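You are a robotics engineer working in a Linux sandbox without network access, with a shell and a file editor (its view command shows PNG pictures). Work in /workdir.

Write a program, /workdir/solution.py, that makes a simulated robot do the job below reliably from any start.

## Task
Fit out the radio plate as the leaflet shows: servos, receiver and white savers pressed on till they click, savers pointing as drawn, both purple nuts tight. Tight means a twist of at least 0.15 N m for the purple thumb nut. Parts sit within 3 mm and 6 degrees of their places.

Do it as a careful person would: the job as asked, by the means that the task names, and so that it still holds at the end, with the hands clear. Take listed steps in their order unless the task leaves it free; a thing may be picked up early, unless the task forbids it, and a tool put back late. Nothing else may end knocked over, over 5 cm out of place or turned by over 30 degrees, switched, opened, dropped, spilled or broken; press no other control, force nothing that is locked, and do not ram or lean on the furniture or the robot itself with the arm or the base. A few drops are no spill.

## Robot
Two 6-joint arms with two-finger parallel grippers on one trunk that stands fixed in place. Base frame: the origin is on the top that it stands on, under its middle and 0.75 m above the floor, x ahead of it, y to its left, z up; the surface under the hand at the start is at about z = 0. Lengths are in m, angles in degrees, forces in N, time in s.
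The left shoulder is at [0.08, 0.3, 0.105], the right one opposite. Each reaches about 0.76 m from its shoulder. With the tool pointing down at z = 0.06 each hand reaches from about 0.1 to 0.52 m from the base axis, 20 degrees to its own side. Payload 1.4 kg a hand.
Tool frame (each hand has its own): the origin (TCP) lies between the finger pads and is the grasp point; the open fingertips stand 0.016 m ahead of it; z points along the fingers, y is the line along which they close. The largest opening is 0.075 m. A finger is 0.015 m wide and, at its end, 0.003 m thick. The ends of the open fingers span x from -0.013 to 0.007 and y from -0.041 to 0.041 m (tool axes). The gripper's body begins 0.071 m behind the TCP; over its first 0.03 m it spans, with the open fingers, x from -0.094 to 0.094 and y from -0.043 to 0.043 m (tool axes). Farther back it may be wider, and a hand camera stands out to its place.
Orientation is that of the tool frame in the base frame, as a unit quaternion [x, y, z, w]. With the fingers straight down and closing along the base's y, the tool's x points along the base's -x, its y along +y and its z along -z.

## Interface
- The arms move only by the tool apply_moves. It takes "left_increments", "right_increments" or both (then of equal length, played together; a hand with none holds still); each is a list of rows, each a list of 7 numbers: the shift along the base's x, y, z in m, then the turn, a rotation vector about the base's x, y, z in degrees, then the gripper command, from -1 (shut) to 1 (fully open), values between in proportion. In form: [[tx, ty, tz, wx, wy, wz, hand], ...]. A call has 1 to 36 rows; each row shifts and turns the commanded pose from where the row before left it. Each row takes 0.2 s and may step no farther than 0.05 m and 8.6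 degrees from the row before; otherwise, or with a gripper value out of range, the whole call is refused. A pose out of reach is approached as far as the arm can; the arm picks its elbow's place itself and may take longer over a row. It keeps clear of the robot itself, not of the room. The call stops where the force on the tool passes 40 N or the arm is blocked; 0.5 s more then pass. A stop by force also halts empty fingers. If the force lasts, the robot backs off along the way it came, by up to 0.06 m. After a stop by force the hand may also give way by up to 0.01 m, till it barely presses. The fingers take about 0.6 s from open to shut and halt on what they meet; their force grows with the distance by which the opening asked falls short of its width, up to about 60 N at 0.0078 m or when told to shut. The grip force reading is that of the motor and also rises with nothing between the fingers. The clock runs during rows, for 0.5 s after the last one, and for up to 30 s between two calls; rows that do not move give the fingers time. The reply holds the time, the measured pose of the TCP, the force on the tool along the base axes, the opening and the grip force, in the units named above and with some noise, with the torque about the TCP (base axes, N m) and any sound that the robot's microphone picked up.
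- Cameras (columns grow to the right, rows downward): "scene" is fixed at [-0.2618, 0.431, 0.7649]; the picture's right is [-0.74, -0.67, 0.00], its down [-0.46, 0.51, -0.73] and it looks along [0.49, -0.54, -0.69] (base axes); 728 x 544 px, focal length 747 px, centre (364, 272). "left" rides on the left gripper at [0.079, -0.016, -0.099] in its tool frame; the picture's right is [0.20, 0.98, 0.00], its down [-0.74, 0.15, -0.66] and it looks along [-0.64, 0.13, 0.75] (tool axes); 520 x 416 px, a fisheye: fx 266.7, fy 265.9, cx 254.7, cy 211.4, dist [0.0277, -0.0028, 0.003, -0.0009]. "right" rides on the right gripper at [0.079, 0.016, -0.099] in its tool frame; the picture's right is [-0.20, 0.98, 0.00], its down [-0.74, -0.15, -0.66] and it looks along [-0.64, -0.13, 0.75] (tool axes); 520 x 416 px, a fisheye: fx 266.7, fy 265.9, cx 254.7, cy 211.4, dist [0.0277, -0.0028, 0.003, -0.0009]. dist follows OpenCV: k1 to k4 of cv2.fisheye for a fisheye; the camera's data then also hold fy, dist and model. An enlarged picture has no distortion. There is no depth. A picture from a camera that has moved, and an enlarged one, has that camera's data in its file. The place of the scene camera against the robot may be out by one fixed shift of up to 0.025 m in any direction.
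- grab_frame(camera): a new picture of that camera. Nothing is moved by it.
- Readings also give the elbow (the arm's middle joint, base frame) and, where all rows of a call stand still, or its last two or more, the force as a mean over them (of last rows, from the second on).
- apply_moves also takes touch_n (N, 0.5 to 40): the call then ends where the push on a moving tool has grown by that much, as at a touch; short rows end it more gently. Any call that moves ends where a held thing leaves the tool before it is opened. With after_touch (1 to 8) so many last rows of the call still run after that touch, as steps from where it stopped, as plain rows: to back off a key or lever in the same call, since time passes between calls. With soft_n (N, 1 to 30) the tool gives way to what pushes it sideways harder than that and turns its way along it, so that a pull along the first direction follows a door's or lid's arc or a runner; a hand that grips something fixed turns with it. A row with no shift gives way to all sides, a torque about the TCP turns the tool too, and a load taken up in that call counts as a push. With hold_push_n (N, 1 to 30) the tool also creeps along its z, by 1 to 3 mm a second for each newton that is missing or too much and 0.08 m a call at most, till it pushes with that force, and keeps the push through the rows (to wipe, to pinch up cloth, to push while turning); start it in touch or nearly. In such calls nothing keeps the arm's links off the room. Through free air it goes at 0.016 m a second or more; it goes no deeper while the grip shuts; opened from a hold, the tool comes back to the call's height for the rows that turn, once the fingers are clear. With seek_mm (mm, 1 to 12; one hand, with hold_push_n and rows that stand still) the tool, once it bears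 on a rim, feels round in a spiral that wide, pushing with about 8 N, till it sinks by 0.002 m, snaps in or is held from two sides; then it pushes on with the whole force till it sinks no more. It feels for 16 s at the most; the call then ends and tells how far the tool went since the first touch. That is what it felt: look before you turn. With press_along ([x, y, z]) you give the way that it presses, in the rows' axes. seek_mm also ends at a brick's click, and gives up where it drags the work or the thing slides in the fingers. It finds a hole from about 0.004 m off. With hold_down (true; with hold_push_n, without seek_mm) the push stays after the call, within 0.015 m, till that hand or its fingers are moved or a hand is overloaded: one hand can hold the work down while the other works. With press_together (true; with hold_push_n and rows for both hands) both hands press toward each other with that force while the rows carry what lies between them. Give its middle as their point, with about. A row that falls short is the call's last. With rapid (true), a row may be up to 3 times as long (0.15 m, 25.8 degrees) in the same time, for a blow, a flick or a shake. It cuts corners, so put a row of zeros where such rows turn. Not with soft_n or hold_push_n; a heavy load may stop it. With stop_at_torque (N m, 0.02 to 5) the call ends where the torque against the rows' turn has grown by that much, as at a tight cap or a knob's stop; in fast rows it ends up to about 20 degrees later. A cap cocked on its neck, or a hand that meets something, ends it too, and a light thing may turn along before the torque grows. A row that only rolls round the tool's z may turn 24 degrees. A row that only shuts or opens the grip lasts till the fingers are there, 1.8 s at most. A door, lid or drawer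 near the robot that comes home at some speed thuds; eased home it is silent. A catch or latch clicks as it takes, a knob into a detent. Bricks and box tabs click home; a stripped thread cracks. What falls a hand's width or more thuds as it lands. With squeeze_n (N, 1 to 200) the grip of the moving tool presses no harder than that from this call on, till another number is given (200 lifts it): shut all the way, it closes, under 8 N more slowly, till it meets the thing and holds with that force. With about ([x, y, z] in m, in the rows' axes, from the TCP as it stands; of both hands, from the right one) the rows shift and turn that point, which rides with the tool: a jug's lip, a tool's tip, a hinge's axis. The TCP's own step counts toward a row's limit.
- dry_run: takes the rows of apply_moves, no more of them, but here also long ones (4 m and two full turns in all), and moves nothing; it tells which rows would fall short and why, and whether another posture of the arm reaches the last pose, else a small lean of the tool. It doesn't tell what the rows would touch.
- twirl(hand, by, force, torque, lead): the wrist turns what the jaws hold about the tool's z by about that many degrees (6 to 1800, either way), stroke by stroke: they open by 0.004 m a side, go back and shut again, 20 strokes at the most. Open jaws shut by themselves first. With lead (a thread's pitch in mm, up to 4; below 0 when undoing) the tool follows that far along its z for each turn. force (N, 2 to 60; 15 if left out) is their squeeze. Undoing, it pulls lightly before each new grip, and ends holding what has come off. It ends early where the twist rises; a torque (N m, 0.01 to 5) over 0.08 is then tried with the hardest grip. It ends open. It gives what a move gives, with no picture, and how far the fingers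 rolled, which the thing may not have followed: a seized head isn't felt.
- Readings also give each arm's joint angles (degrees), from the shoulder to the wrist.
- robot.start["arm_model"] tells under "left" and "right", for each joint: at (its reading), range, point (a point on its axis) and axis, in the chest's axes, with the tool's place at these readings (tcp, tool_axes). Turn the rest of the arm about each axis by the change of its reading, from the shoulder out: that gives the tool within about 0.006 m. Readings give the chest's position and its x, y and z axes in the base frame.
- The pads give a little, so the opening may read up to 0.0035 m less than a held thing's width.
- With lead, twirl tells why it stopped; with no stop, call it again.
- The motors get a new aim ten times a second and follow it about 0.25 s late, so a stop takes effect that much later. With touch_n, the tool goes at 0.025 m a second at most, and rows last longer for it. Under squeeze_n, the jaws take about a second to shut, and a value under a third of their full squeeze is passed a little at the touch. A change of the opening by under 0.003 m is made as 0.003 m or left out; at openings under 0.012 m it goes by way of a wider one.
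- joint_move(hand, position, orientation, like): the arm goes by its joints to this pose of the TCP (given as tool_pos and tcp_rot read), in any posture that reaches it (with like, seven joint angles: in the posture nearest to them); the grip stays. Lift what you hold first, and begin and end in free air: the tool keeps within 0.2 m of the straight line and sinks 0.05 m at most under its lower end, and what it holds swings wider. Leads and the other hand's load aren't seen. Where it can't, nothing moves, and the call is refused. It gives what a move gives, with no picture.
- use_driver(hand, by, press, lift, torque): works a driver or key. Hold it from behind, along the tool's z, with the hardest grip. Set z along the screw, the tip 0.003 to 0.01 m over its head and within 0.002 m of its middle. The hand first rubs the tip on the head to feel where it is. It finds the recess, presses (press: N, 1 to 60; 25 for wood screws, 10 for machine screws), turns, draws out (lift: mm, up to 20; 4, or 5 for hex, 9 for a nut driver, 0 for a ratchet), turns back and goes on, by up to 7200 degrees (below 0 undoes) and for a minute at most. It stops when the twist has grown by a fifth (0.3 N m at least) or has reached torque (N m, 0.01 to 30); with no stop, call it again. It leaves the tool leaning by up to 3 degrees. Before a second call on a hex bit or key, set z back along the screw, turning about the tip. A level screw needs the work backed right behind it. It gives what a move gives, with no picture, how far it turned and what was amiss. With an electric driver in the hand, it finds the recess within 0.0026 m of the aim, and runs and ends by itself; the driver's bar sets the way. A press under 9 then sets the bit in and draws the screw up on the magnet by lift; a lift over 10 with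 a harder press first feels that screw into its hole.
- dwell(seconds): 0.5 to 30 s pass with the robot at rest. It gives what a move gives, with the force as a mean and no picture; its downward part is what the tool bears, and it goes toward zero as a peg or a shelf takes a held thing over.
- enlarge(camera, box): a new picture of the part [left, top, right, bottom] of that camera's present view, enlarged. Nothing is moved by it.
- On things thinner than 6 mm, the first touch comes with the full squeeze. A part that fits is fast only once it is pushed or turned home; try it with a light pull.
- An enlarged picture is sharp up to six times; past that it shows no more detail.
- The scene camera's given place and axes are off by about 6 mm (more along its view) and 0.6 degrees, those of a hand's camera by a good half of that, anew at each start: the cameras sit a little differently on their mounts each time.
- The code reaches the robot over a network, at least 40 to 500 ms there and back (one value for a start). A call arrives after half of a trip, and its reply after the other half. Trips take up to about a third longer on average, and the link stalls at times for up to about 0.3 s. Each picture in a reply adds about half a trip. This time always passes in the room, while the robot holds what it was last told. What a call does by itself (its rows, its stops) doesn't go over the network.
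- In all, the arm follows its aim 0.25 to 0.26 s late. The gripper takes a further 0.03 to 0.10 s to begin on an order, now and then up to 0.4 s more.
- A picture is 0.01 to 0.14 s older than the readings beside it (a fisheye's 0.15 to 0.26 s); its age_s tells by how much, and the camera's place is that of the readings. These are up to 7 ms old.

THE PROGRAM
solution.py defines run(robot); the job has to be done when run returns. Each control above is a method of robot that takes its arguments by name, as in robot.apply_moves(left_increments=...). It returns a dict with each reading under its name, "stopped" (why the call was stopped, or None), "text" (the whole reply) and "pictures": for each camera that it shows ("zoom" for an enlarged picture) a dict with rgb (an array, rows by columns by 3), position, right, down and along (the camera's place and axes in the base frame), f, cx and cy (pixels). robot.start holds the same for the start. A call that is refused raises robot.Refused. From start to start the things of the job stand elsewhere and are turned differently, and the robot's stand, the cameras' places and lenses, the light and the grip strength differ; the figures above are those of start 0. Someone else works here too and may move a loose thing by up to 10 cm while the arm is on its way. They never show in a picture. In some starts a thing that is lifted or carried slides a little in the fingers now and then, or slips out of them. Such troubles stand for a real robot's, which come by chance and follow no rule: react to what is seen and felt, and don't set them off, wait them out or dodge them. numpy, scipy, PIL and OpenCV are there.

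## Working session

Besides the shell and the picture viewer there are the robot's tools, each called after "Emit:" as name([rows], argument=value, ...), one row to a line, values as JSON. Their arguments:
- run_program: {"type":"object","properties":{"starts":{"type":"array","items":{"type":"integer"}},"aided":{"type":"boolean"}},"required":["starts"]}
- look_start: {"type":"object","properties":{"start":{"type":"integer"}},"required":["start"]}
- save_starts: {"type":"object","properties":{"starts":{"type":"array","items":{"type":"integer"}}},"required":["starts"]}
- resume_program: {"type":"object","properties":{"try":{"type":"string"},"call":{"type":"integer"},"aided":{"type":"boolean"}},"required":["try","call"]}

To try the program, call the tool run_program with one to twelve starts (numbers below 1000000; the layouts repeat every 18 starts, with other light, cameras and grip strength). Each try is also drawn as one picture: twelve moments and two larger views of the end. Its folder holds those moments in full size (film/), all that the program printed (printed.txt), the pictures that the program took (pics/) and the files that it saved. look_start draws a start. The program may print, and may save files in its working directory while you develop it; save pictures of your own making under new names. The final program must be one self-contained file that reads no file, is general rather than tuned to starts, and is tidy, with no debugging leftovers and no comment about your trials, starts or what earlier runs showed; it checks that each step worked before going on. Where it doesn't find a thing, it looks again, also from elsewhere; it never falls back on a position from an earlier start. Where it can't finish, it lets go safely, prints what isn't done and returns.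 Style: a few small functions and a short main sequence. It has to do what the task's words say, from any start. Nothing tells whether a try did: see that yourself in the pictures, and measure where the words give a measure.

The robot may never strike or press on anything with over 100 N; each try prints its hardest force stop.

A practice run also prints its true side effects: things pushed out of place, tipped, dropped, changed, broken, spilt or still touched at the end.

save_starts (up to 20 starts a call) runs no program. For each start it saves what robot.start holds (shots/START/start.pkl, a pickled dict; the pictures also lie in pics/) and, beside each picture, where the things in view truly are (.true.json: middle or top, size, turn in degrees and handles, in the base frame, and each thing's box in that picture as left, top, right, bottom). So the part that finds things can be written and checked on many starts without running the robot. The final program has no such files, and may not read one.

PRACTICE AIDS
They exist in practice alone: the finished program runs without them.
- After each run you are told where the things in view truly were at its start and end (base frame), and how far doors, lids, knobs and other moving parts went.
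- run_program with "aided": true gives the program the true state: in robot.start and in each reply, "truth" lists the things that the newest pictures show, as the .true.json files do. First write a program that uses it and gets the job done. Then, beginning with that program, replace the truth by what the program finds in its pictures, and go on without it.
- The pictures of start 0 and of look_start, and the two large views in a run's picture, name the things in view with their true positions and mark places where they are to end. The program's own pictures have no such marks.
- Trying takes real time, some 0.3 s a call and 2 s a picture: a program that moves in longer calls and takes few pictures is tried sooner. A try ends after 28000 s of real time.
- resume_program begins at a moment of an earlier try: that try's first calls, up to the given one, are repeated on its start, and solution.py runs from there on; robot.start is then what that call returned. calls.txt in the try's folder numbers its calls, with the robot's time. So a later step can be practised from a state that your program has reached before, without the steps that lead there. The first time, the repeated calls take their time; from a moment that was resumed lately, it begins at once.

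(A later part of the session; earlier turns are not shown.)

```bash
cd /workdir; cat src/c_vision.py src/d_arm.py
```

```text
# ---------------------------------------------------------------- matching models to pictures

def given_pose(picture):
    u, _, v = np.linalg.svd(np.c_[picture["right"], picture["down"], picture["along"]])
    return pose(picture["position"], u @ v)


class View:
    """A picture with its lens and the camera's pose."""

    def __init__(self, picture, camera_pose):
        self.rgb, self.pose = picture["rgb"], camera_pose
        self.focal = np.array([picture["f"], picture.get("fy", picture["f"])])
        self.centre = np.array([picture["cx"], picture["cy"]])
        self.size = np.array(self.rgb.shape[1::-1])
        self.fisheye = np.r_[picture["dist"][::-1], 1] if picture.get("model") == "fisheye" else None
        self.edge_maps = {}

    @cached_property
    def tones(self):
        """Lightness, redness and blueness."""
        root = np.sqrt(cv2.GaussianBlur(self.rgb.astype(np.float32), (0, 0), 0.9) + 6)
        red, green, blue, light = *root.transpose(2, 0, 1), root.mean(2)
        return np.dstack([light, 18 * (red - green) / light, 18 * (blue - (red + green) / 2) / light])

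    @cached_property
    def colour(self):
        """Hue and strength of colour as a complex number, made up for what bright light washes out."""
        return (self.tones[..., 1] + 1j * self.tones[..., 2]) / (16.4 - self.tones[..., 0].clip(8)) ** 0.42

    @property
    def eye(self):
        return self.pose[:3, 3]

    def pixels(self, points):
        local = (np.asarray(points) - self.eye) @ self.pose[:3, :3]
        if self.fisheye is None:
            return local[..., :2] / np.maximum(local[..., 2:], 1e-6) * self.focal + self.centre
        angle = np.arctan2(norm(local[..., :2]), local[..., 2])[..., None]
        return unit(local[..., :2]) * angle * np.polyval(self.fisheye, angle ** 2) * self.focal + self.centre

    def ray(self, pixel):
        off = (np.asarray(pixel) - self.centre) / self.focal
        if self.fisheye is None:
            return self.pose[:3, :3] @ unit(np.r_[off, 1])
        angle = norm(off)
        for _ in range(5):
            angle = norm(off) / np.polyval(self.fisheye, angle ** 2)
        return self.pose[:3, :3] @ np.r_[unit(off) * np.sin(angle), np.cos(angle)]

    def on_level(self, pixel, z):
        ray = self.ray(pixel)
        return self.eye + ray / max(ray[2] / (z - self.eye[2]), 0.1)

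    def inside(self, pixels):
        return np.all((pixels > 3) & (pixels < self.size - 4), axis=-1)

    def overlooks(self, points):
        """Whether these points on the table are seen steeply enough."""
        return norm((points - self.eye)[..., :2]) < 2 * self.eye[2]

    def sample(self, image, points, outside):
        """The image's values where these points show."""
        pixels = self.pixels(points)
        column, row = np.moveaxis(pixels.round().clip(0, self.size - 1).astype(int), -1, 0)
        return np.where(self.inside(pixels), image[row, column], outside)

    def edge_map(self, scale):
        """For twelve directions, how clearly an edge runs across each, at a coarser scale."""
        if scale not in self.edge_maps:
            small = cv2.resize(cv2.GaussianBlur(self.tones, (0, 0), 0.5 * scale), None, fx=1 / scale, fy=1 / scale,
                               interpolation=cv2.INTER_AREA)
            gx, gy = cv2.Sobel(small, -1, 1, 0) / 8, cv2.Sobel(small, -1, 0, 1) / 8
            maps = np.array([norm(gx * np.cos(a) + gy * np.sin(a)) for a in np.arange(12) * np.pi / 12], np.float32)
            maps = np.maximum(maps - 0.7 * np.roll(maps, 6, 0), 0)
            self.edge_maps[scale] = maps / (maps + 0.6)
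        return self.edge_maps[scale]


def hidden(points, eye, shape):
    """Which points the shape's solids hide from the eye, all in the shape's frame."""
    result = np.zeros(len(points), bool)
    for planes in shape.planes:
        rate = (eye - points) @ planes[:, :3].T + 1e-12
        crossing = -(points @ planes[:, :3].T + planes[:, 3]) / rate
        result |= np.where(rate < 0, crossing, 0).max(1).clip(0) < np.where(rate > 0, crossing, 1).min(1).clip(None, 1)
    return result


def visible_edges(shape, T, view, screens=()):
    """Points on the edges that show: their places, pixels, directions in the picture, and weights."""
    eye, edges = put(inv(T), view.eye), shape.edges
    facing = [((eye - edges[:, :3]) * edges[:, k:k + 3]).sum(1) > 0 for k in (6, 9)]
    outline = facing[0] != facing[1]
    weights = edges[:, 13] * np.where(outline, 1, 0.5 * (facing[0] & facing[1]) * edges[:, 12])
    edges, outline, weights = edges[weights > 0], outline[weights > 0, None], weights[weights > 0]
    outward = (edges[:, 6:9] + edges[:, 9:12]) / (1 + (edges[:, 6:9] * edges[:, 9:12]).sum(1))[:, None]
    grazing = np.cross(edges[:, 3:6], eye - edges[:, :3])
    bulge = unit(np.where(outline, grazing * np.sign((grazing * outward).sum(1))[:, None], outward))
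    points = put(T, edges[:, :3] + edges[:, 14:] * (bulge - outward))
    pixels = view.pixels(points)
    keep = view.inside(pixels) & ~hidden(edges[:, :3] + outward * 0.25 * MM, eye, shape)
    for screen, screen_pose in screens:
        keep &= ~hidden(put(inv(screen_pose), points), put(inv(screen_pose), view.eye), screen)
    along = unit(view.pixels(points + 1e-4 * edges[:, 3:6] @ T[:3, :3].T) - pixels)
    return points[keep], pixels[keep], along[keep], weights[keep]


def nearest_edges(view, pixels, along, spread):
    """How far across each expected edge the picture's edge lies, and how clear that is."""
    reach = int(2.5 * spread) + 3
    steps = np.arange(-reach, reach + 1.0)
    line = pixels[:, None] + steps[:, None] * (along[:, None, ::-1] * [-1, 1])
    profile = sum(cv2.remap(view.tones, (line + k * along[:, None]).astype(np.float32), None, cv2.INTER_LINEAR,
                            borderMode=cv2.BORDER_REPLICATE) for k in (-1.5, 0, 1.5)) / 3
    slope = norm(profile[:, 2:] - profile[:, :-2]) / 2
    before, here, after = slope[:, :-2], slope[:, 1:-1], slope[:, 2:]
    clear = np.where((here >= before) & (here > after), here ** 2 / (here ** 2 + 0.13), 0)
    offsets = steps[2:-2] + np.clip(0.5 * (before - after) / np.minimum(before - 2 * here + after, -1e-6), -0.5, 0.5)
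    best = np.arange(len(pixels)), (clear * np.exp(-0.5 * (steps[2:-2] / spread) ** 2)).argmax(1)
    return offsets[best], clear[best]


class Match:
    """A model's pose, drawn to the edges of pictures from `start`; `prior` tells how well `expected` is known."""

    def __init__(self, sightings, start, prior, expected=None, screens=(), spreads=(7, 4.5, 3, 2, 1.4, 1.2, 1.2)):
        self.pose, self.score, self.support, self.info = start, 0.0, 0.0, prior
        for spread in spreads:
            rows = [self.compare(shape, view, screens, spread) for shape, view in sightings]
            slopes, offsets, clear, weights = (np.concatenate(column) for column in zip(*rows))
            if weights.sum() < 8:
                self.score = 0.0
                return
            pull, step = prior @ gap(self.pose, start if expected is None else expected), np.zeros(6)
            for _ in range(5):
                w = weights * clear / (1 + ((offsets - slopes @ step) / (0.6 * spread)) ** 2) ** 2 / (1.5 * spread) ** 2
                self.info = slopes.T @ (slopes * w[:, None]) + prior
                step = np.linalg.solve(self.info, slopes.T @ (w * offsets) + pull)
            self.pose, self.support = nudge(self.pose, step), weights.sum()
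            self.score = (weights * clear * np.exp(-0.5 * (offsets - slopes @ step) ** 2)).sum() / self.support

    def compare(self, shape, view, screens, spread):
        points, pixels, along, weights = visible_edges(shape, self.pose, view, screens)
        if not len(points):
            return np.zeros((0, 6)), weights, weights, weights
        across = along[:, ::-1] * [-1, 1]
        slopes = np.stack([((view.pixels(points + 1e-5 * axis) - pixels) * across).sum(1) / 1e-5 for axis in (X, Y, Z)], 1)
        offsets, clear = nearest_edges(view, pixels, along, spread)
        return np.c_[slopes, np.cross(points - self.pose[:3, 3], slopes)], offsets, clear, weights


def slide(shape, T, view, reach, scale, screens=()):
    """Slides the model's edges over the picture: the best overlap, and the pixel where its middle then lies."""
    _, pixels, along, weights = visible_edges(shape, T, view, screens)
    middle, maps, r = view.pixels(put(T, shape.middle)), view.edge_map(scale), int(reach / scale) + 1
    if weights.sum() < 8:
        return 0.0, middle
    directions = np.round(np.arctan2(along[:, 0], -along[:, 1]) / np.pi * 12).astype(int) % 12
    cells, index = np.unique(np.c_[directions, ((pixels + 0.5) / scale).astype(int)], axis=0, return_inverse=True)
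    total = np.zeros((2 * r + 1, 2 * r + 1), np.float32)
    for (direction, x, y), weight in zip(cells, np.bincount(index.ravel(), weights)):
        window = maps[direction, max(0, y - r):y + r + 1, max(0, x - r):x + r + 1]
        total[max(0, r - y):, max(0, r - x):][:window.shape[0], :window.shape[1]] += weight * window
    y, x = np.unravel_index(total.argmax(), total.shape)
    return total[y, x] / (weights.sum() + 10), middle + (np.array([x, y]) - r) * scale


def recognise(shape, guesses, view, reach, prior, screens=(), expected=None, finalists=4):
    """The best match among guessed poses, each of which may be off sideways by `reach` metres."""
    pixels_per_metre = view.focal[0] / norm(put(guesses[0], shape.middle) - view.eye)
    scale = int(np.clip(pixels_per_metre * np.ptp(shape.hull, axis=0).max() / 45, 1, 6))
    ranked = []
    for T in guesses:
        overlap, pixel = slide(shape, T, view, reach * pixels_per_metre, scale, screens)
        middle = put(T, shape.middle)
        ranked.append((overlap, pose(view.on_level(pixel, middle[2]) - middle) @ T))
    ranked.sort(key=lambda entry: -entry[0])
    return max((Match([(shape, view)], T, prior, expected, screens) for _, T in ranked[:finalists]),
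               key=lambda match: match.score)


# ---------------------------------------------------------------- telling things by their colour

HUES = {"wood": (-62, 20, 0), "blue": (119, 25, 0.6), "purple": (35, 30, 0.9), "red": (-31, 10, 2.2),
        "orange": (-55, 11, 3.7), "yellow": (-82, 13, 3.3), "green": (-150, 35, 0.5)}  # hue, leeway, least strength


def coloured(view, name):
    if name == "white":
        small = cv2.resize(view.tones, None, fx=0.25, fy=0.25, interpolation=cv2.INTER_AREA)
        around = cv2.resize(median_filter(small, (13, 13, 1)), tuple(view.size))
        return (view.tones[..., 2] > 0.55 * around[..., 2]) & (view.tones[..., 0] > around[..., 0])
    hue, leeway, least = HUES[name]
    return (np.abs(np.angle(view.colour * np.exp(-1j * hue * DEG))) < leeway * DEG) & (np.abs(view.colour) > least)


def wood_in(view, table_points):
    """The pixels that are coloured as the table is at these points."""
    light, colour = view.tones[..., 0], view.colour
    samples = view.sample(colour, table_points, 0)[view.sample(coloured(view, "wood"), table_points, False)]
    if len(samples) < 500:
        return np.zeros(light.shape, bool)
    ratio = colour / np.percentile(np.abs(samples), 60) / np.exp(1j * np.median(np.angle(samples)))
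    return (np.abs(np.angle(ratio)) < 14 * DEG) & (np.abs(ratio) > 0.7) & (np.abs(ratio) < 1.45 + (light - 13.5).clip(0) / 2)


def patches(view, wood, colour, shape):
    """Places on the table where a patch of the colour and about the shape's size lies amid wood, the likeliest first."""
    mask = cv2.morphologyEx(coloured(view, colour).astype(np.uint8), cv2.MORPH_CLOSE, np.ones((3, 3)))
    count, labels, stats, middles = cv2.connectedComponentsWithStats(mask)
    area, found = ConvexHull(shape.hull).area / 4, []
    for k in np.flatnonzero(stats[1:, 4] > 12) + 1:
        place = view.on_level(middles[k], 0.01)
        pixels_per_metre = view.focal[0] / norm(place - view.eye)
        size = stats[k, 4] / pixels_per_metre ** 2 / area
        if 0.15 < size < 2 and -0.05 < place[0] < 0.7 and abs(place[1]) < 0.8 and view.overlooks(place):
            distance = cv2.distanceTransform((labels != k).astype(np.uint8), cv2.DIST_L2, 3) / pixels_per_metre
            amid_wood = wood[(distance > 6 * MM) & (distance < 14 * MM)].mean()
            found += [(amid_wood * min(size, 1 / size), place)] * int(amid_wood > (0.55 if colour == "white" else 0.3))
    return [place for _, place in sorted(found, key=lambda entry: -entry[0])]


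# ---------------------------------------------------------------- one arm with its camera

FULL_OPENING = 0.075
JOINT_PLAY = np.radians([[-0.42, -1.4, -1.25, -0.6, -0.65, -0.58], [0.42, 0.95, 0.55, 0.95, 0.75, 0.6]])
GIVE = np.array([2.5, 8, 6, 4, 4, 4])


def between(a, b):
    """Evenly spaced joint angles from a (left out) to b."""
    return list(np.linspace(a, b, int(np.abs((b - a) / np.radians([4, 4, 4, 5, 5, 7])).max()) + 2)[1:])


class Arm:
    """Works in true poses: the offsets of its foot and joints are allowed for, and so is their friction."""

    def __init__(self, robot, side):
        self.robot, self.side, self.reply = robot, side, robot.start
        self.outward = 1 if side == "left" else -1
        self.foot = self.given_foot = FOOT * [1, self.outward, 1]
        self.offsets, self.joint_play, self.opening, self.snaps = np.zeros(6), JOINT_PLAY.copy(), FULL_OPENING, 0
        self.aim = self.read_pose = self.pose_in(robot.start)
        self.lens = robot.start["pictures"][side]
        self.given_mount = self.mount = inv(self.read_pose) @ given_pose(self.lens)
        self.parked, self.calibrated, self.carry = True, False, None

    def pose_in(self, reply):
        return pose(reply[self.side + "_tool_pos"], Rotation.from_quat(reply[self.side + "_tcp_rot"]).as_matrix())

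    def call(self, control, **arguments):
        self.reply = getattr(self.robot, control)(**arguments)
        self.read_pose, self.snaps = self.pose_in(self.reply), self.snaps + ("heard: snap" in self.reply["text"])
        return self.reply

    @property
    def joints(self):
        return joints_for(self.given_foot, self.read_pose) + self.offsets

    @property
    def tool(self):
        return tool_at(self.foot, self.joints)

    @property
    def width(self):
        return self.reply[self.side + "_width"]

    @property
    def screens(self):
        return [(fingers_shape(self.width), self.tool)]

    def first_doubt(self):
        """Covariance of the joints' and the foot's offsets: at the start the tool is about where it is read."""
        causes = np.block([[3 * DEG * np.eye(6), np.zeros((6, 3))],
                           [-3 * DEG * jacobian(self.foot, self.joints)[:3], 5 * MM * np.eye(3)]])
        return causes @ causes.T

    def reaches(self, T, margin=4 * DEG):
        """Joint angles for a tool pose, or None."""
        q = joints_for(self.foot, T)
        read = q - self.offsets
        return q if np.all((read > JOINT_RANGE[:, 0] + margin) & (read < JOINT_RANGE[:, 1] - margin)) else None

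    def play(self, rows, **options):
        """Plays rows of steps; tells whether all of them ran."""
        grip = 2 * self.opening / FULL_OPENING - 1
        reply = self.call("apply_moves", **{self.side + "_increments": [[*row, grip] for row in rows]}, **options)
        complete = not reply["stopped"] and "out of reach" not in reply["text"]
        if not complete or "hold_push_n" in options:
            self.relax()
        return complete

    def relax(self):
        """Makes the pose that the arm is in its command, after the robot has changed that by itself."""
        self.call("joint_move", hand=self.side, position=list(self.read_pose[:3, 3]),
                  orientation=list(Rotation.from_matrix(self.read_pose[:3, :3]).as_quat()),
                  like=list(self.reply[self.side + "_joint angles"]))
        self.aim = self.read_pose

    def send(self, commands, **options):
        """Plays joint commands; tells whether all of them ran."""
        rows = []
        for q in commands:
            step = gap(self.aim, tool_at(self.given_foot, np.clip(q - self.offsets, *(JOINT_RANGE + [DEG, -DEG]).T)))
            count = int(max(norm(step[:3]) / 0.045, norm(step[3:]) / (8 * DEG))) + 1
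            rows += [np.r_[step[:3], step[3:] / DEG] / count] * count
            self.aim = nudge(self.aim, step)
        return all(self.play(rows[first:first + 36], **options) for first in range(0, len(rows), 36))

    def follow(self, path, **options):
        """Moves through true joint angles. A joint first gives a little, then slips, so its command leads it."""
        q = self.joints
        lead = joints_for(self.given_foot, self.aim) + self.offsets - q
        low, high = np.minimum(self.joint_play[0], lead), np.maximum(self.joint_play[1], lead)
        commands = []
        for step in np.diff([q, *path], axis=0):
            if np.abs(step).max() > DEG:
                low, high = self.joint_play
            q, lead = q + step, np.clip(lead + GIVE * step, low, high)
            commands.append(q + lead)
        return self.send(commands + commands[-1:] * 3, **options)

    def glide(self, T, pace=6 * MM, **options):
        """Moves the tool in a straight line."""
        start = self.tool
        step = gap(start, T)
        count = int(max(norm(step[:3]) / pace, norm(step[3:]) / (3 * DEG))) + 1
        return self.follow([joints_for(self.foot, nudge(start, step * (k + 1) / count)) for k in range(count)], **options)

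    def land(self, T, tolerance, tries=6):
        """Comes down on T with a short run-up of every joint, learning their play, till it is near enough sideways."""
        q = joints_for(self.foot, T)
        run_up = np.linalg.solve(jacobian(self.foot, q), [0, 0, -10 * MM, 0, 0, 0])
        run_up[[0, 1, 4, 5]] = np.maximum(run_up[[0, 1, 4, 5]], 0) + DEG
        way = (run_up > 0).astype(int), np.arange(6)
        for attempt in range(tries):
            back = run_up + np.sign(run_up) * np.ptp(JOINT_PLAY, axis=0)
            if not self.send([q + self.joint_play[way] - back * k for k in (1, 1, 0.8, 0.6, 0.4, 0.3, 0.2, 0.1, 0.05, 0, 0)]):
                raise Setback("a move was cut short")
            if self.tool[2, 3] - T[2, 3] > 0.008:
                raise Setback("something is in the way")
            self.joint_play[way] += 0.6 * np.clip(q - self.joints, -0.6 * DEG, 0.6 * DEG)
            self.joint_play = self.joint_play.clip(JOINT_PLAY - 0.8 * DEG, JOINT_PLAY + 0.8 * DEG)
            if norm(gap(self.tool, T)[:3] * [1, 1, 0.35]) < tolerance * (1 + 0.12 * attempt):
                return

    def press(self, force):
        """Pushes down for a moment, and eases off again."""
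        self.play(np.zeros((12, 6)), hold_push_n=force, press_along=[0, 0, -1])

    def grip(self, opening, **options):
        self.opening = min(opening, FULL_OPENING)
        self.play(np.zeros((3, 6)), **options)

    def view(self, picture):
        self.read_pose = given_pose(picture) @ inv(self.given_mount)
        return View(picture, self.tool @ self.mount)

    def picture(self):
        return self.view(self.robot.grab_frame(camera=self.side)["pictures"][self.side])

    def zoom(self, points, margin):
        """An enlarged picture of these points and `margin` metres around them."""
        whole = View(self.lens, self.tool @ self.mount)
        return self.view(enlarged(self.robot, self.side, whole, points, margin))

    def find_mount(self):
        """Finds how the camera sits on the hand from the outline of the fingers."""
        sightings = []
        for opening in (0.015, 0.042, FULL_OPENING):
            self.grip(opening)
            shape = fingers_shape(self.width)
            tips = shape.hull[shape.hull[:, 2] > -0.02]
            picture = enlarged(self.robot, self.side, View(self.lens, self.mount), tips, 8 * MM)
            sightings.append((shape, View(picture, self.mount)))
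        shape, view = sightings[0]
        guesses = [pose(self.mount[:3, 2] * depth * MM) for depth in (-10, -5, 0, 5, 10)]
        starts = [recognise(shape, [T], view, 10 * MM, trust(4, 0.3)).pose for T in guesses]
        match = max((Match(sightings, T, trust(4, 0.3), np.eye(4)) for T in starts), key=lambda match: match.score)
        self.mount = inv(match.pose) @ self.mount
        return match


class SceneCamera:
    screens = []

    def __init__(self, robot):
        self.robot, self.lens = robot, robot.start["pictures"]["scene"]
        self.pose = given_pose(self.lens)

    def picture(self):
        return View(self.robot.grab_frame(camera="scene")["pictures"]["scene"], self.pose)

    def zoom(self, points, margin):
        return View(enlarged(self.robot, "scene", View(self.lens, self.pose), points, margin), self.pose)


def enlarged(robot, camera, whole, points, margin):
    pixels = whole.pixels(points).clip(0, whole.size - 1)
    half = np.ptp(pixels, axis=0).max() / 2 + margin * whole.focal[0] / norm(np.mean(points, axis=0) - whole.eye)
    half = np.clip(half, 42, whole.size[1] / 2 - 1)
    middle = ((pixels.min(0) + pixels.max(0)) / 2).clip(half, whole.size - 1 - half)
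    return robot.enlarge(camera=camera, box=[int(v) for v in (*middle - half, *middle + half)])["pictures"]["zoom"]
```

```bash
cd /workdir; cat src/e_room.py src/f_parts.py
```

```text
# ---------------------------------------------------------------- keeping clear of things

CELL, GRID_START, GRID_SIZE = 2 * MM, np.array([-0.3, -0.9]), np.array([560, 850])
GRID = np.dstack([*np.meshgrid(*(GRID_START[k] + CELL * np.arange(GRID_SIZE[k]) for k in (0, 1)), indexing="ij"),
                  np.zeros(GRID_SIZE)])
TRUNK = Shape(1e3).prism(circle(0, 0, 50, 16), 0, 110).prism(circle(0, 0, 32, 16), 0, 800)
PEDESTAL = Shape(1e3).prism(circle(0, 0, 40, 16), -105, 45)
HAND_BODY = MM * np.array([*product(np.linspace(-94, 6, 6), np.linspace(-45, 45, 5), [-71]),
                           *product((78, 100), (-30, 0, 30), (-94, -120)),
                           *((x, y, z) for x, y in circle(-44, 0, 40, 8) for z in (-120, -190))])

HOUSING = np.c_[circle(0, 0, 0.045, 8), np.full(8, -0.025)]
PARKED = np.radians([0, -12, 95, 75, 90, 0])


def cells(points):
    return tuple(((points[:, :2] - GRID_START) / CELL).round().astype(int).clip(0, GRID_SIZE - 1).T)


def disc(radius):
    return cv2.getStructuringElement(cv2.MORPH_ELLIPSE, (2 * round(radius / CELL) + 1,) * 2)


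def height_map(things):
    heights = np.zeros(GRID_SIZE, np.float32)
    for top, corners in sorted(((put(T, c)[:, 2].max(), put(T, c)) for shape, T in things for c in shape.corners),
                               key=lambda entry: entry[0]):
        cv2.fillConvexPoly(heights, cv2.convexHull(np.int32(cells(corners)[::-1]).T.copy()), float(top))
    return heights


@lru_cache
def hand_points(opening):
    points = [HAND_BODY]
    for sections in (finger_sections(opening, sign) for sign in (1, -1)):
        points += [np.linspace(a, b, 6).reshape(-1, 3) * MM for a, b in zip(sections, sections[1:])]
    return np.vstack(points)


class Obstacles:
    """Known things as a height map. What is not seen to be bare table counts as a heap that may be there."""

    def __init__(self, things, bare):
        self.known = height_map(things)
        self.solid = np.where(self.known > 0, self.known, -0.008)
        self.near = cv2.dilate(self.known, disc(12 * MM)) + 12 * MM
        depth = distance_transform_edt(~bare, sampling=(0.3 * CELL, CELL))
        self.unseen = np.where(depth > 0, 0.03 + depth + depth ** 2 / 0.01, 0)
        self.room = distance_transform_edt(bare & (self.known == 0), sampling=CELL)

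    def risk(self, arm, q, points):
        """How deep the arm, with these points in the tool's frame, is in known things, and how risky it stands."""
        T, joints, axes = linkage(arm.foot, q)
        points = put(T, points)
        upper_arm = unit(joints[2] - joints[1])
        from_upper_arm = norm(points - joints[1] - np.outer(((points - joints[1]) @ upper_arm).clip(0, UPPER_ARM), upper_arm))
        points = np.vstack([points, *(HOUSING + at for at in (joints[2], joints[3], joints[4] - 0.07 * axes[4]))])
        at, height = cells(points), points[:, 2]
        unseen = self.unseen[cells(np.maximum(points, [0.14, -9, -9]))]
        toward_other_arm = -arm.outward * points[:, 1]
        return (max((self.solid[at] - height).max(), 0.036 - from_upper_arm.min(), toward_other_arm.max() - 0.24),
                (self.near[at] - height).clip(0).sum() / 0.2 + (unseen - height).clip(0, 0.15).sum() / 0.025
                + max(0, 0.055 - from_upper_arm.min()) / 0.006)


def lifted(arm, q, height):
    """Joint angles that bring the tool up to a height, leaning it outward as far as that takes."""
    T = tool_at(arm.foot, q)
    T = raised(T, max(0, height - T[2, 3]))
    for lean, pull in product(range(0, 50, 5), (0, 0.02, 0.05)):
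        swing = turn(q[0] * Z)
        higher = arm.reaches(pose(T[:3, 3] - pull * swing[:, 0], turn(-lean * DEG * swing[:, 1]) @ T[:3, :3]))
        if higher is not None:
            return higher
    return q


def route(arm, goal, obstacles, points):
    """The least risky of a few ways to the goal: direct, lifted, and by way of a posture over the work."""
    start, ways = arm.joints, []
    for height in (0, 0.09, 0.13, 0.17, 0.22):
        first, last = lifted(arm, start, height), lifted(arm, goal, height)
        ways.append([first, last])
        for swing in ((first[0] + last[0]) / 2, -0.5 * arm.outward):
            hub = np.r_[swing, 0, 85 * DEG, 70 * DEG, 90 * DEG]
            ways.append([first, np.r_[hub, first[5]], np.r_[hub, last[5]], last])
            ways.append([first, np.r_[hub, (first[5] + last[5]) / 2], last])

    def path(way):
        stops = [start, *way, goal]
        return [q for a, b in zip(stops, stops[1:]) if np.abs(a - b).max() > 0.1 * DEG for q in [*between(a, b), b]]

    def cost(steps):
        depth, risk = np.array([obstacles.risk(arm, q, points) for q in steps]).T
        return (depth.clip(0) / MM).sum() + risk.sum() + 0.02 * len(steps)

    return min((path(way) or [goal] for way in ways), key=cost)


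# ---------------------------------------------------------------- the parts and how they can be held

UPRIGHT = np.eye(4)
ON_ITS_SIDE = [pose((-way * 19 * MM, 0, 10 * MM), turn(way * np.pi / 2 * Y)) for way in (1, -1)]


class Grasp:
    """A pose of the tool in a part's frame. The fingertips straddle `point` and stay `floor` above the table."""

    def __init__(self, rest, point, heading, tilt, width, floor):
        axes = turn(heading * DEG * Z) @ turn(tilt * DEG * Y) @ DOWN
        tip = np.r_[put(rest, np.array(point) * MM)[:2], (floor + 6 * abs(np.sin(tilt * DEG))) * MM]
        self.pose = inv(rest) @ pose(tip - axes @ [-MM, 0, FINGERTIP], axes)
        self.rest, self.tilt, self.width, self.failures = rest, tilt, width * MM, 0
        self.opening = min(self.width + 16 * MM, FULL_OPENING)


def grasps(rest, point, headings, width, floor, tilts=(0, -12, 12, -24, 24)):
    return [Grasp(rest, point, heading, tilt, width, floor) for heading in headings for tilt in tilts]


class Part:
    """`symmetry` counts the turns at which it looks the same; `entry` is how far it goes down into its place."""

    def __init__(self, name, shape, holds, symmetry, entry, rests=(), pushes=(6,)):
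        self.name, self.shape, self.grasps, self.symmetry = name, shape, holds, symmetry
        self.entry, self.rests, self.pushes = entry * MM, [UPRIGHT, *rests], pushes
        self.colour, self.radius = name.split()[0], norm(shape.hull - shape.middle).max()
        self.pose = self.place = None

    def twins(self, T):
        return [T @ flat(0, 0, 2 * np.pi * k / self.symmetry) for k in range(self.symmetry)]

    def lyings(self, spot):
        """The ways in which it may lie with its middle over a spot on the table."""
        return [flat(*spot[:2], yaw * DEG) @ pose(-put(rest, self.shape.middle) * [1, 1, 0]) @ rest
                for rest in self.rests for yaw in range(0, 360 // self.symmetry, 12)]

    @property
    def middle(self):
        return put(self.pose, self.shape.middle)

    def rest_of(self, T):
        return max(self.rests, key=lambda rest: rest[2, :3] @ T[2, :3])

    def levelled(self, T):
        """The nearest pose in which the part lies level."""
        M = T[:3, :3] @ self.rest_of(T)[:3, :3].T
        axes = turn(np.arctan2(M[1, 0] - M[0, 1], M[0, 0] + M[1, 1]) * Z) @ self.rest_of(T)[:3, :3]
        return pose(put(T, self.shape.middle) - axes @ self.shape.middle, axes)


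def servo(colour):
    holds = grasps(UPRIGHT, (0, 2, 0), (90, 270), 20, 28.5)
    for rest in ON_ITS_SIDE:
        holds += grasps(rest, (0, 0, 27.1), (0, 180), 54, 2.5, (0, -15, 15, -30, 30, -40, 40, -45, 45))
        holds += grasps(rest, (0, 12, 19), (90, 270), 38, 4)
        holds += grasps(rest, (0, 0, 12), [180 * (rest[0, 2] > 0)], 40, 4, (0, -12, 12))
    return Part(colour + " servo", servo_shape(), holds, 1, 26, ON_ITS_SIDE, (20, 25, 30))


def receiver():
    holds = grasps(UPRIGHT, (0, 0, 0), (90, 270), 26, 9.5) + grasps(UPRIGHT, (0, 0, 0), (0, 180), 36, 9.5)
    return Part("green receiver", receiver_shape(), holds, 1, 6, (), (16, 20, 25, 30))


def battery():
    return Part("orange battery", battery_shape(), grasps(UPRIGHT, (0, 0, 0), (90, 270), 29, 12), 2, 9)


def bar():
    return Part("yellow bar", bar_shape(), grasps(UPRIGHT, (0, 0, 0), (90, 270), 18, 1.5), 2, 17.5)


def nut():
    return Part("purple nut", nut_shape(), grasps(UPRIGHT, (0, 0, 0), range(0, 360, 30), 24, 5), 12, 9.5)


def saver():
    return Part("white saver", saver_shape(), grasps(UPRIGHT, (0, 0, 0), range(0, 360, 30), 15, 4.5), 1, 5.5, (), (16, 20, 25, 30))


def in_plate(x, y, z):
    return pose(np.array([x, y, z]) * MM)


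# ---------------------------------------------------------------- choosing grasps

REGRASP_COST = 10.0


def stance_cost(arm, T, grasp, obstacles, lift):
    """What speaks against holding the tool at T and `lift` above it; infinite if that cannot be done."""
    low = arm.reaches(T) if T[2, 2] < -0.6 else None
    high = None if low is None else arm.reaches(raised(T, lift))
    if high is None:
        return np.inf
    depth, risk = obstacles.risk(arm, low, hand_points(grasp.opening))
    slack = np.minimum([low, high] - JOINT_RANGE[:, 0], JOINT_RANGE[:, 1] - [low, high]).min(0)
    strain = (1 - slack / np.radians([15, 15, 25, 15, 15, 15])).clip(0).sum()
    return np.inf if depth > 0 else risk + 3 * strain + 5 * (1 + T[2, 2]) + 4 * grasp.failures + 2 * (not arm.calibrated)


def leaning(arm, T, angle):
    """The tool pose leaned about the fingertips so that the arm need not stretch as far."""
    tip = put(T, FINGERTIP * Z)
    return turned(T, angle * unit(np.cross(tip - arm.foot, Z)), tip)


def free_spots(obstacles, part, count=8):
    """Places on the table with room for a part, some way apart."""
    spots = np.array(list(product(np.arange(0.16, 0.42, 0.02), np.arange(-0.5, 0.2, 0.02), [0])))
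    room, chosen = obstacles.room[cells(spots)], []
    for spot in spots[np.argsort(-room)][np.sort(-room) < -part.radius - 0.006]:
        if all(norm(spot - other) > 0.07 for other in chosen):
            chosen.append(spot)
    return chosen[:count]


def plan(arms, part, goal, obstacles):
    """The first move of the best way to the goal, with stops on the table to turn the part or change hands.

    Gives the arm, the grasp, the lean at picking, and where to take the part (None for the goal)."""
    holds = list(product(arms, part.grasps))
    leans = np.array([0, 5, 10]) * DEG
    picks = np.array([[stance_cost(arm, leaning(arm, part.pose @ grasp.pose, lean), grasp, obstacles, 0.03) + lean / DEG * 2
                       if grasp.rest is part.rest_of(part.pose) else np.inf for lean in leans] for arm, grasp in holds])
    endings = np.array([min(stance_cost(arm, T @ grasp.pose, grasp, obstacles, part.entry + 0.015) for T in part.twins(goal))
                        + abs(grasp.tilt) / 4 if grasp.rest is UPRIGHT and abs(grasp.tilt) <= 12 else np.inf
                        for arm, grasp in holds])
    onward, stops = endings, [None] * len(holds)
    if (picks.min(1) + endings).min() > REGRASP_COST:
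        rests = [UPRIGHT] + [rest for rest in part.rests[1:] if rest is part.rest_of(part.pose)]
        places = [flat(*spot[:2], yaw * DEG) @ rest for spot in free_spots(obstacles, part) for rest in rests
                  for yaw in range(0, 360 // part.symmetry, 15)]
        there = np.array([[stance_cost(arm, T @ grasp.pose, grasp, obstacles, 0.03) for arm, grasp in holds] for T in places])
        made_for = np.array([[grasp.rest is part.rest_of(T) for _, grasp in holds] for T in places])
        for _ in range(3 if places else 0):
            by_stop = there + np.where(made_for, there + onward, np.inf).min(1)[:, None] + REGRASP_COST
            onward = np.minimum(endings, by_stop.min(0))
            stops = [None if end <= cost else places[k] for end, cost, k in zip(endings, by_stop.min(0), by_stop.argmin(0))]
    best = np.argmin(picks.min(1) + onward)
    if not np.isfinite(picks[best].min() + onward[best]):
        raise Setback("no way to take it to its place")
    return *holds[best], leans[picks[best].argmin()], stops[best]
```

```bash
cd /workdir; cat src/g_bench.py
```

```text
# ---------------------------------------------------------------- the bench: what is known, and how to look

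FROM_AFAR, ON_TABLE = trust((6, 6, 0.5), (0.8, 0.8, 8)), trust((6, 6, 3), (0.8, 0.8, 8))
IN_HAND = trust((4, 0.5, 4), (1.5, 6, 1.5))
IN_FRONT = (np.abs(GRID[..., 0] - 0.25) < 0.17) & (np.abs(GRID[..., 1]) < 0.35)
VIEWING_RANGE = np.radians([[-95, -35, 55, 0, 0, -10], [40, 35, 135, 0, 0, 10]])
LOOKOUTS = ((0.38, 0.08), (0.38, 0.3), (0.14, 0.1), (0.3, -0.04), (0.25, 0.45))  # ahead, and out to the arm's side


class Bench:
    """The arms, the plate and the parts. The joints' offsets and the plate's pose are estimated together."""

    def __init__(self, robot, parts):
        self.parts, self.scene, self.arms = parts, SceneCamera(robot), [Arm(robot, "right"), Arm(robot, "left")]
        self.state, self.doubt = np.zeros(21), block_diag(*(arm.first_doubt() for arm in self.arms), np.eye(3))
        self.bare, self.plate_lost = np.zeros(GRID_SIZE, bool), False
        self.random = np.random.default_rng(0)

    @property
    def plate(self):
        return flat(*self.state[18:])

    def things(self, without=None):
        return [(PLATE, self.plate)] + [(part.shape, part.pose if part.place is None else self.plate @ part.place)
                                        for part in self.parts if part is not without and part.pose is not None]

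    def obstacles(self, without=None):
        """The arms keep to the strip of table that they and the parts stand on."""
        sideways = [arm.foot[1] + 0.03 * arm.outward for arm in self.arms]
        sideways += [part.middle[1] for part in self.parts if part.pose is not None]
        strip = (GRID[..., 1] > min(sideways) - 0.04) & (GRID[..., 1] < max(sideways) + 0.04)
        robot = [(TRUNK, np.eye(4)), *((PEDESTAL, pose(arm.foot)) for arm in self.arms)]
        return Obstacles(robot + self.things(without), self.bare & strip)

    @property
    def fitted_plate(self):
        """The plate's model, with the edges hidden that the parts on it hide."""
        shape = copy(PLATE)
        shape.planes = PLATE.planes + [planes @ inv(part.place) for part in self.parts if part.place is not None
                                       for planes in part.shape.planes]
        return shape

    def move(self, arm, goal):
        """Takes the arm to these joint angles through free air."""
        points, part = hand_points(arm.opening), None
        if arm.carry:
            part = arm.carry.part
            points = np.vstack([hand_points(round(arm.width, 3)), put(arm.carry.held, part.shape.hull)])
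        if not arm.follow(route(arm, goal, self.obstacles(part), points)) or np.abs(arm.joints - goal).max() > 3 * DEG:
            raise Setback("a move was cut short")

    def park(self, arm):
        if not arm.parked:
            self.move(arm, PARKED)
            arm.parked = True

    def travel(self, arm, T, height=0.0):
        """Takes the tool to a pose, or to a height above it, after the other arm has made way."""
        self.park(self.arms[1 - self.arms.index(arm)])
        goal = arm.reaches(T, margin=DEG)
        if goal is None:
            raise Setback("out of reach")
        arm.parked = False
        self.move(arm, lifted(arm, goal, height))

    def face(self, arm, target, distance, roll=None):
        """Takes the arm to a safe posture in which the hand points at a target from about this far."""
        obstacles, choices = self.obstacles(), []
        for q in self.random.uniform(*VIEWING_RANGE, (600, 6)):
            q[0], q[5] = q[0] * arm.outward, q[5] + (arm.joints[5] if roll is None else roll)
            ahead, aside, up = (target - linkage(arm.foot, q)[1][3]) @ turn(q[0] * Z)
            q[3] = np.arctan2(-ahead, -up) + np.pi - q[1] - q[2]
            q[4] = np.pi / 2 - np.arctan2(aside, np.hypot(ahead, up) - WRIST)
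            q = np.clip(q - arm.offsets, *(JOINT_RANGE + [7 * DEG, -7 * DEG]).T) + arm.offsets
            T = tool_at(arm.foot, q)
            seen_at = put(inv(T), target) - [-0.03, 0, distance]
            if T[2, 3] > 0.15 and norm(seen_at) < 0.3:
                depth, risk = obstacles.risk(arm, q, hand_points(FULL_OPENING))
                wish = norm(seen_at / [0.02, 0.02, 0.04]) + np.arccos(-T[2, 2]) / (20 * DEG)
                choices.append((wish + 5 * risk + 1e3 * (depth > -0.03), q))
        if not choices:
            raise Setback("no place to look from")
        self.travel(arm, tool_at(arm.foot, min(choices, key=lambda choice: choice[0])[1]))

    def find_plate(self):
        """Finds the plate with the scene camera; gives its pose as that camera has it."""
        view, shape, prior = self.scene.picture(), self.fitted_plate, trust(15, (1, 1, 8))
        match = max((recognise(shape, [flat(x, y, yaw * DEG) for yaw in range(0, 360, 10)], view, 0.085, prior, finalists=3)
                     for x, y in product((0.12, 0.27, 0.42), np.arange(-0.4, 0.4, 0.15))),
                    key=lambda match: match.score * min(match.support, 250))
        view = self.scene.zoom(put(match.pose, PLATE.hull), 0.015)
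        match = recognise(shape, [match.pose], view, 0.005, prior)
        if match.score < 0.45:
            raise Setback("the plate is not to be seen")
        self.state[18:] = *match.pose[:2, 3], np.arctan2(*match.pose[1::-1, 0])
        self.doubt[18:], self.doubt[:, 18:] = 0, 0
        self.doubt[18:, 18:] = np.diag([0.015, 0.015, 0.7 * DEG]) ** 2
        self.plate_lost = False
        return match.pose

    def learn(self, arm, plate_seen):
        """Kalman update from the plate as the arm has just seen it."""
        joints, foot = np.split(9 * self.arms.index(arm) + np.arange(9), [6])
        reading, tool_on_plate = arm.joints - arm.offsets, inv(plate_seen) @ arm.tool

        def error(x):
            return gap(tool_at(arm.given_foot + x[foot], reading + x[joints]), flat(*x[18:]) @ tool_on_plate)

        x, noise = self.state, np.linalg.inv(trust(0.7, 0.25))
        for k in range(4):
            J = np.array([(error(x + 1e-6 * e) - error(x)) / 1e-6 for e in np.eye(21)]).T
            if k == 0 and arm.calibrated:
                shifted = error(x) @ np.linalg.solve(J @ self.doubt @ J.T + noise, error(x)) > 60
                self.doubt[18:, 18:] += np.diag([1, 1, 10]) ** 2 * (0.02 if shifted else 0.0003) ** 2
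            gain = self.doubt @ J.T @ np.linalg.inv(J @ self.doubt @ J.T + noise)
            x = self.state - gain @ (error(x) + J @ (self.state - x))
        self.state, self.doubt = x, self.doubt - gain @ J @ self.doubt
        arm.offsets, arm.foot = x[joints], arm.given_foot + x[foot]
        return arm.tool @ inv(tool_on_plate)

    def see_plate(self, arm, reach=0.008, screens=(), near=None):
        """The plate's pose as this arm's camera has it; `near` is the place on it that matters."""
        deck = np.c_[rectangle(0, 0, 96, 44), np.full(4, DECK)] * MM
        if near is not None:
            deck[:, 0] = deck[:, 0].clip(*np.clip(near[0, 3], -0.04, 0.04) + [-0.056, 0.056])
        view = arm.zoom(put(self.plate, deck), reach)
        guesses, prior = [self.plate], trust(4, 1)
        if reach > 0.015:
            shifts = product(*[(0, -0.5 * reach, 0.5 * reach)[:3 if reach > 0.03 else 1]] * 2, (0, -0.012, 0.012))
            guesses = [pose(shift) @ self.plate @ flat(0, 0, yaw * DEG) for shift in shifts for yaw in (0, -4, 4, -8, 8)]
            reach, prior = max(0.5 * reach, 0.02), trust(15, 4)
        match = recognise(self.fitted_plate, guesses, view, reach, prior, [*arm.screens, *screens], finalists=8)
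        self.plate_lost = match.score < 0.5 or match.support < 60
        if self.plate_lost:
            raise Setback("the plate is not where it was")
        return self.learn(arm, match.pose)

    def calibrate(self, arm):
        """Looks at the plate from several sides to learn the arm's offsets; those that would shift the map are then fixed."""
        if arm.calibrated:
            return
        arm.find_mount()
        reaches = [0.08, 0.04, 0.02, 0.02, 0.02, 0.02]
        for roll, distance in [(0, 0.2), (-45, 0.16), (-90, 0.12), (10, 0.12), (50, 0.2), (90, 0.12)] * 2:
            with suppress(Setback):
                if reaches:
                    self.face(arm, put(self.plate, DECK * MM * Z), distance, roll * DEG)
                    self.see_plate(arm, reaches[0])
                    reaches.pop(0)
        if reaches:
            raise Setback("the plate is not to be seen")
        for k in 9 * self.arms.index(arm) + np.array([0, 6, 7]):
            self.doubt = self.doubt - np.outer(self.doubt[k], self.doubt[k]) / self.doubt[k, k]
        arm.calibrated = True

    def map_table(self, view):
        """Adds the table that shows in a picture to the map of what is bare; gives its pixels."""
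        known = self.bare if self.bare.any() else IN_FRONT
        wood = wood_in(view, GRID[known])
        seen = view.sample(wood, GRID, False) & view.overlooks(GRID)
        seen = cv2.morphologyEx(seen.astype(np.uint8), cv2.MORPH_OPEN, disc(6 * MM))
        labels = cv2.connectedComponents(seen)[1]
        self.bare |= np.isin(labels, labels[known & (seen > 0)])
        self.bare |= cv2.dilate(height_map(self.things()), disc(8 * MM)) > 0
        return wood

    def survey(self, camera):
        """Forgets parts whose places show empty, and looks for those that are missing."""
        view = camera.picture()
        wood = self.map_table(view)
        for part in self.parts:
            if part.place is None and not any(arm.carry and arm.carry.part is part for arm in self.arms):
                spots = patches(view, wood, part.colour, part.shape)
                if part.pose is not None and view.sample(wood, part.middle, False):
                    if all(norm(spot - part.middle) > 0.025 for spot in spots):
                        part.pose = None
                if part.pose is None:
                    self.identify(camera, part, spots)

    def identify(self, camera, part, spots):
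        """Takes a closer look at the spots where nothing is known to be, for the one that has the part's shape."""
        taken, best = height_map(self.things()) > 0, 0.56
        known = [other.middle for other in self.parts if other.pose is not None and other.place is None]
        for spot in [spot for spot in spots if not taken[cells(spot[None])]][:4]:
            view = camera.zoom([spot], part.radius + 0.016)
            match = recognise(part.shape, part.lyings(spot), view, 0.012, FROM_AFAR, camera.screens, finalists=8)
            say('identify', part.name, spot / MM, '%.2f/%d' % (match.score, match.support))
            middle = put(match.pose, part.shape.middle)
            if match.score > best and all(norm(middle - other) > 0.018 for other in known):
                part.pose, best = part.levelled(match.pose), match.score
            if best > 0.65:
                return

    def search(self, parts):
        """Looks about, with one camera after the other, till these parts are found."""
        self.survey(self.scene)
        for arm, lookout in product(self.arms, LOOKOUTS):
            if all(part.pose is not None for part in parts):
                return
            self.look_out(arm, *lookout)
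            self.survey(self.scene)

    def look_out(self, arm, ahead, out):
        self.calibrate(arm)
        self.face(arm, np.array([ahead, out * arm.outward, 0]), 0.22)
        self.survey(arm)

    def look_about(self, arm):
        for lookout in LOOKOUTS[:3]:
            self.look_out(arm, *lookout)

    def get_ready(self):
        """Finds the plate, ties the right arm and the scene camera to it, and finds the parts."""
        arm, scene_on_plate = self.arms[0], inv(self.find_plate()) @ self.scene.pose
        self.scene.pose = self.plate @ scene_on_plate
        self.map_table(self.scene.picture())
        self.calibrate(arm)
        self.park(arm)
        self.scene.pose = self.plate @ scene_on_plate
        self.bare[:] = False
        self.survey(self.scene)
        self.look_about(arm)
        self.search(self.parts)

    def take_stock(self):
        """Gets the arms out of the way and looks where things are now."""
        for arm in self.arms:
            self.park(arm)
        if self.plate_lost and self.arms[0].calibrated:
            self.find_plate()
            self.face(self.arms[0], put(self.plate, DECK * MM * Z), 0.16)
            self.see_plate(self.arms[0], 0.025)

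    def see_loose(self, arm, part, reach=0.02):
        """Measures a part on the table from close by."""
        view, before = arm.zoom(put(part.pose, part.shape.hull), reach), part.pose
        guesses = [turned(before, yaw * DEG * Z, part.middle) for yaw in (0, -8, 8)]
        match = recognise(part.shape, guesses, view, reach, ON_TABLE, arm.screens)
        other = recognise(part.shape, part.lyings(part.middle), view, reach, ON_TABLE, arm.screens, finalists=8)
        say('loose', part.name, '%.2f %.2f' % (match.score, other.score), gap(match.pose, other.pose) / U)
        match = other if other.score > match.score + 0.03 else match
        part.pose = part.levelled(match.pose) if match.score > 0.45 else None
        if part.pose is None or norm(gap(before, part.pose)[3:]) > 20 * DEG:
            raise Setback("it does not lie as it did")

    def see_held(self, arm, part, held):
        """The part's pose in the tool's frame."""
        view = arm.zoom(put(arm.tool @ held, part.shape.hull), 6 * MM)
        view.pose = arm.mount
        screens = [(fingers_shape(arm.width), np.eye(4)), (PLATE, inv(arm.tool) @ self.plate)]
        match = recognise(part.shape, [held], view, 3 * MM, IN_HAND, screens, held)
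        if match.score < 0.6:
            guesses = [turned(raised(held, z * MM), pitch * DEG * Y, 10 * MM * Z) for z in (-5, 0, 5) for pitch in range(-30, 31, 6)]
            match = max(match, recognise(part.shape, guesses, view, 8 * MM, IN_HAND, screens, held), key=lambda m: m.score)
        if match.score < 0.4:
            raise Setback("it is not in the fingers as it should be")
        return match.pose
```

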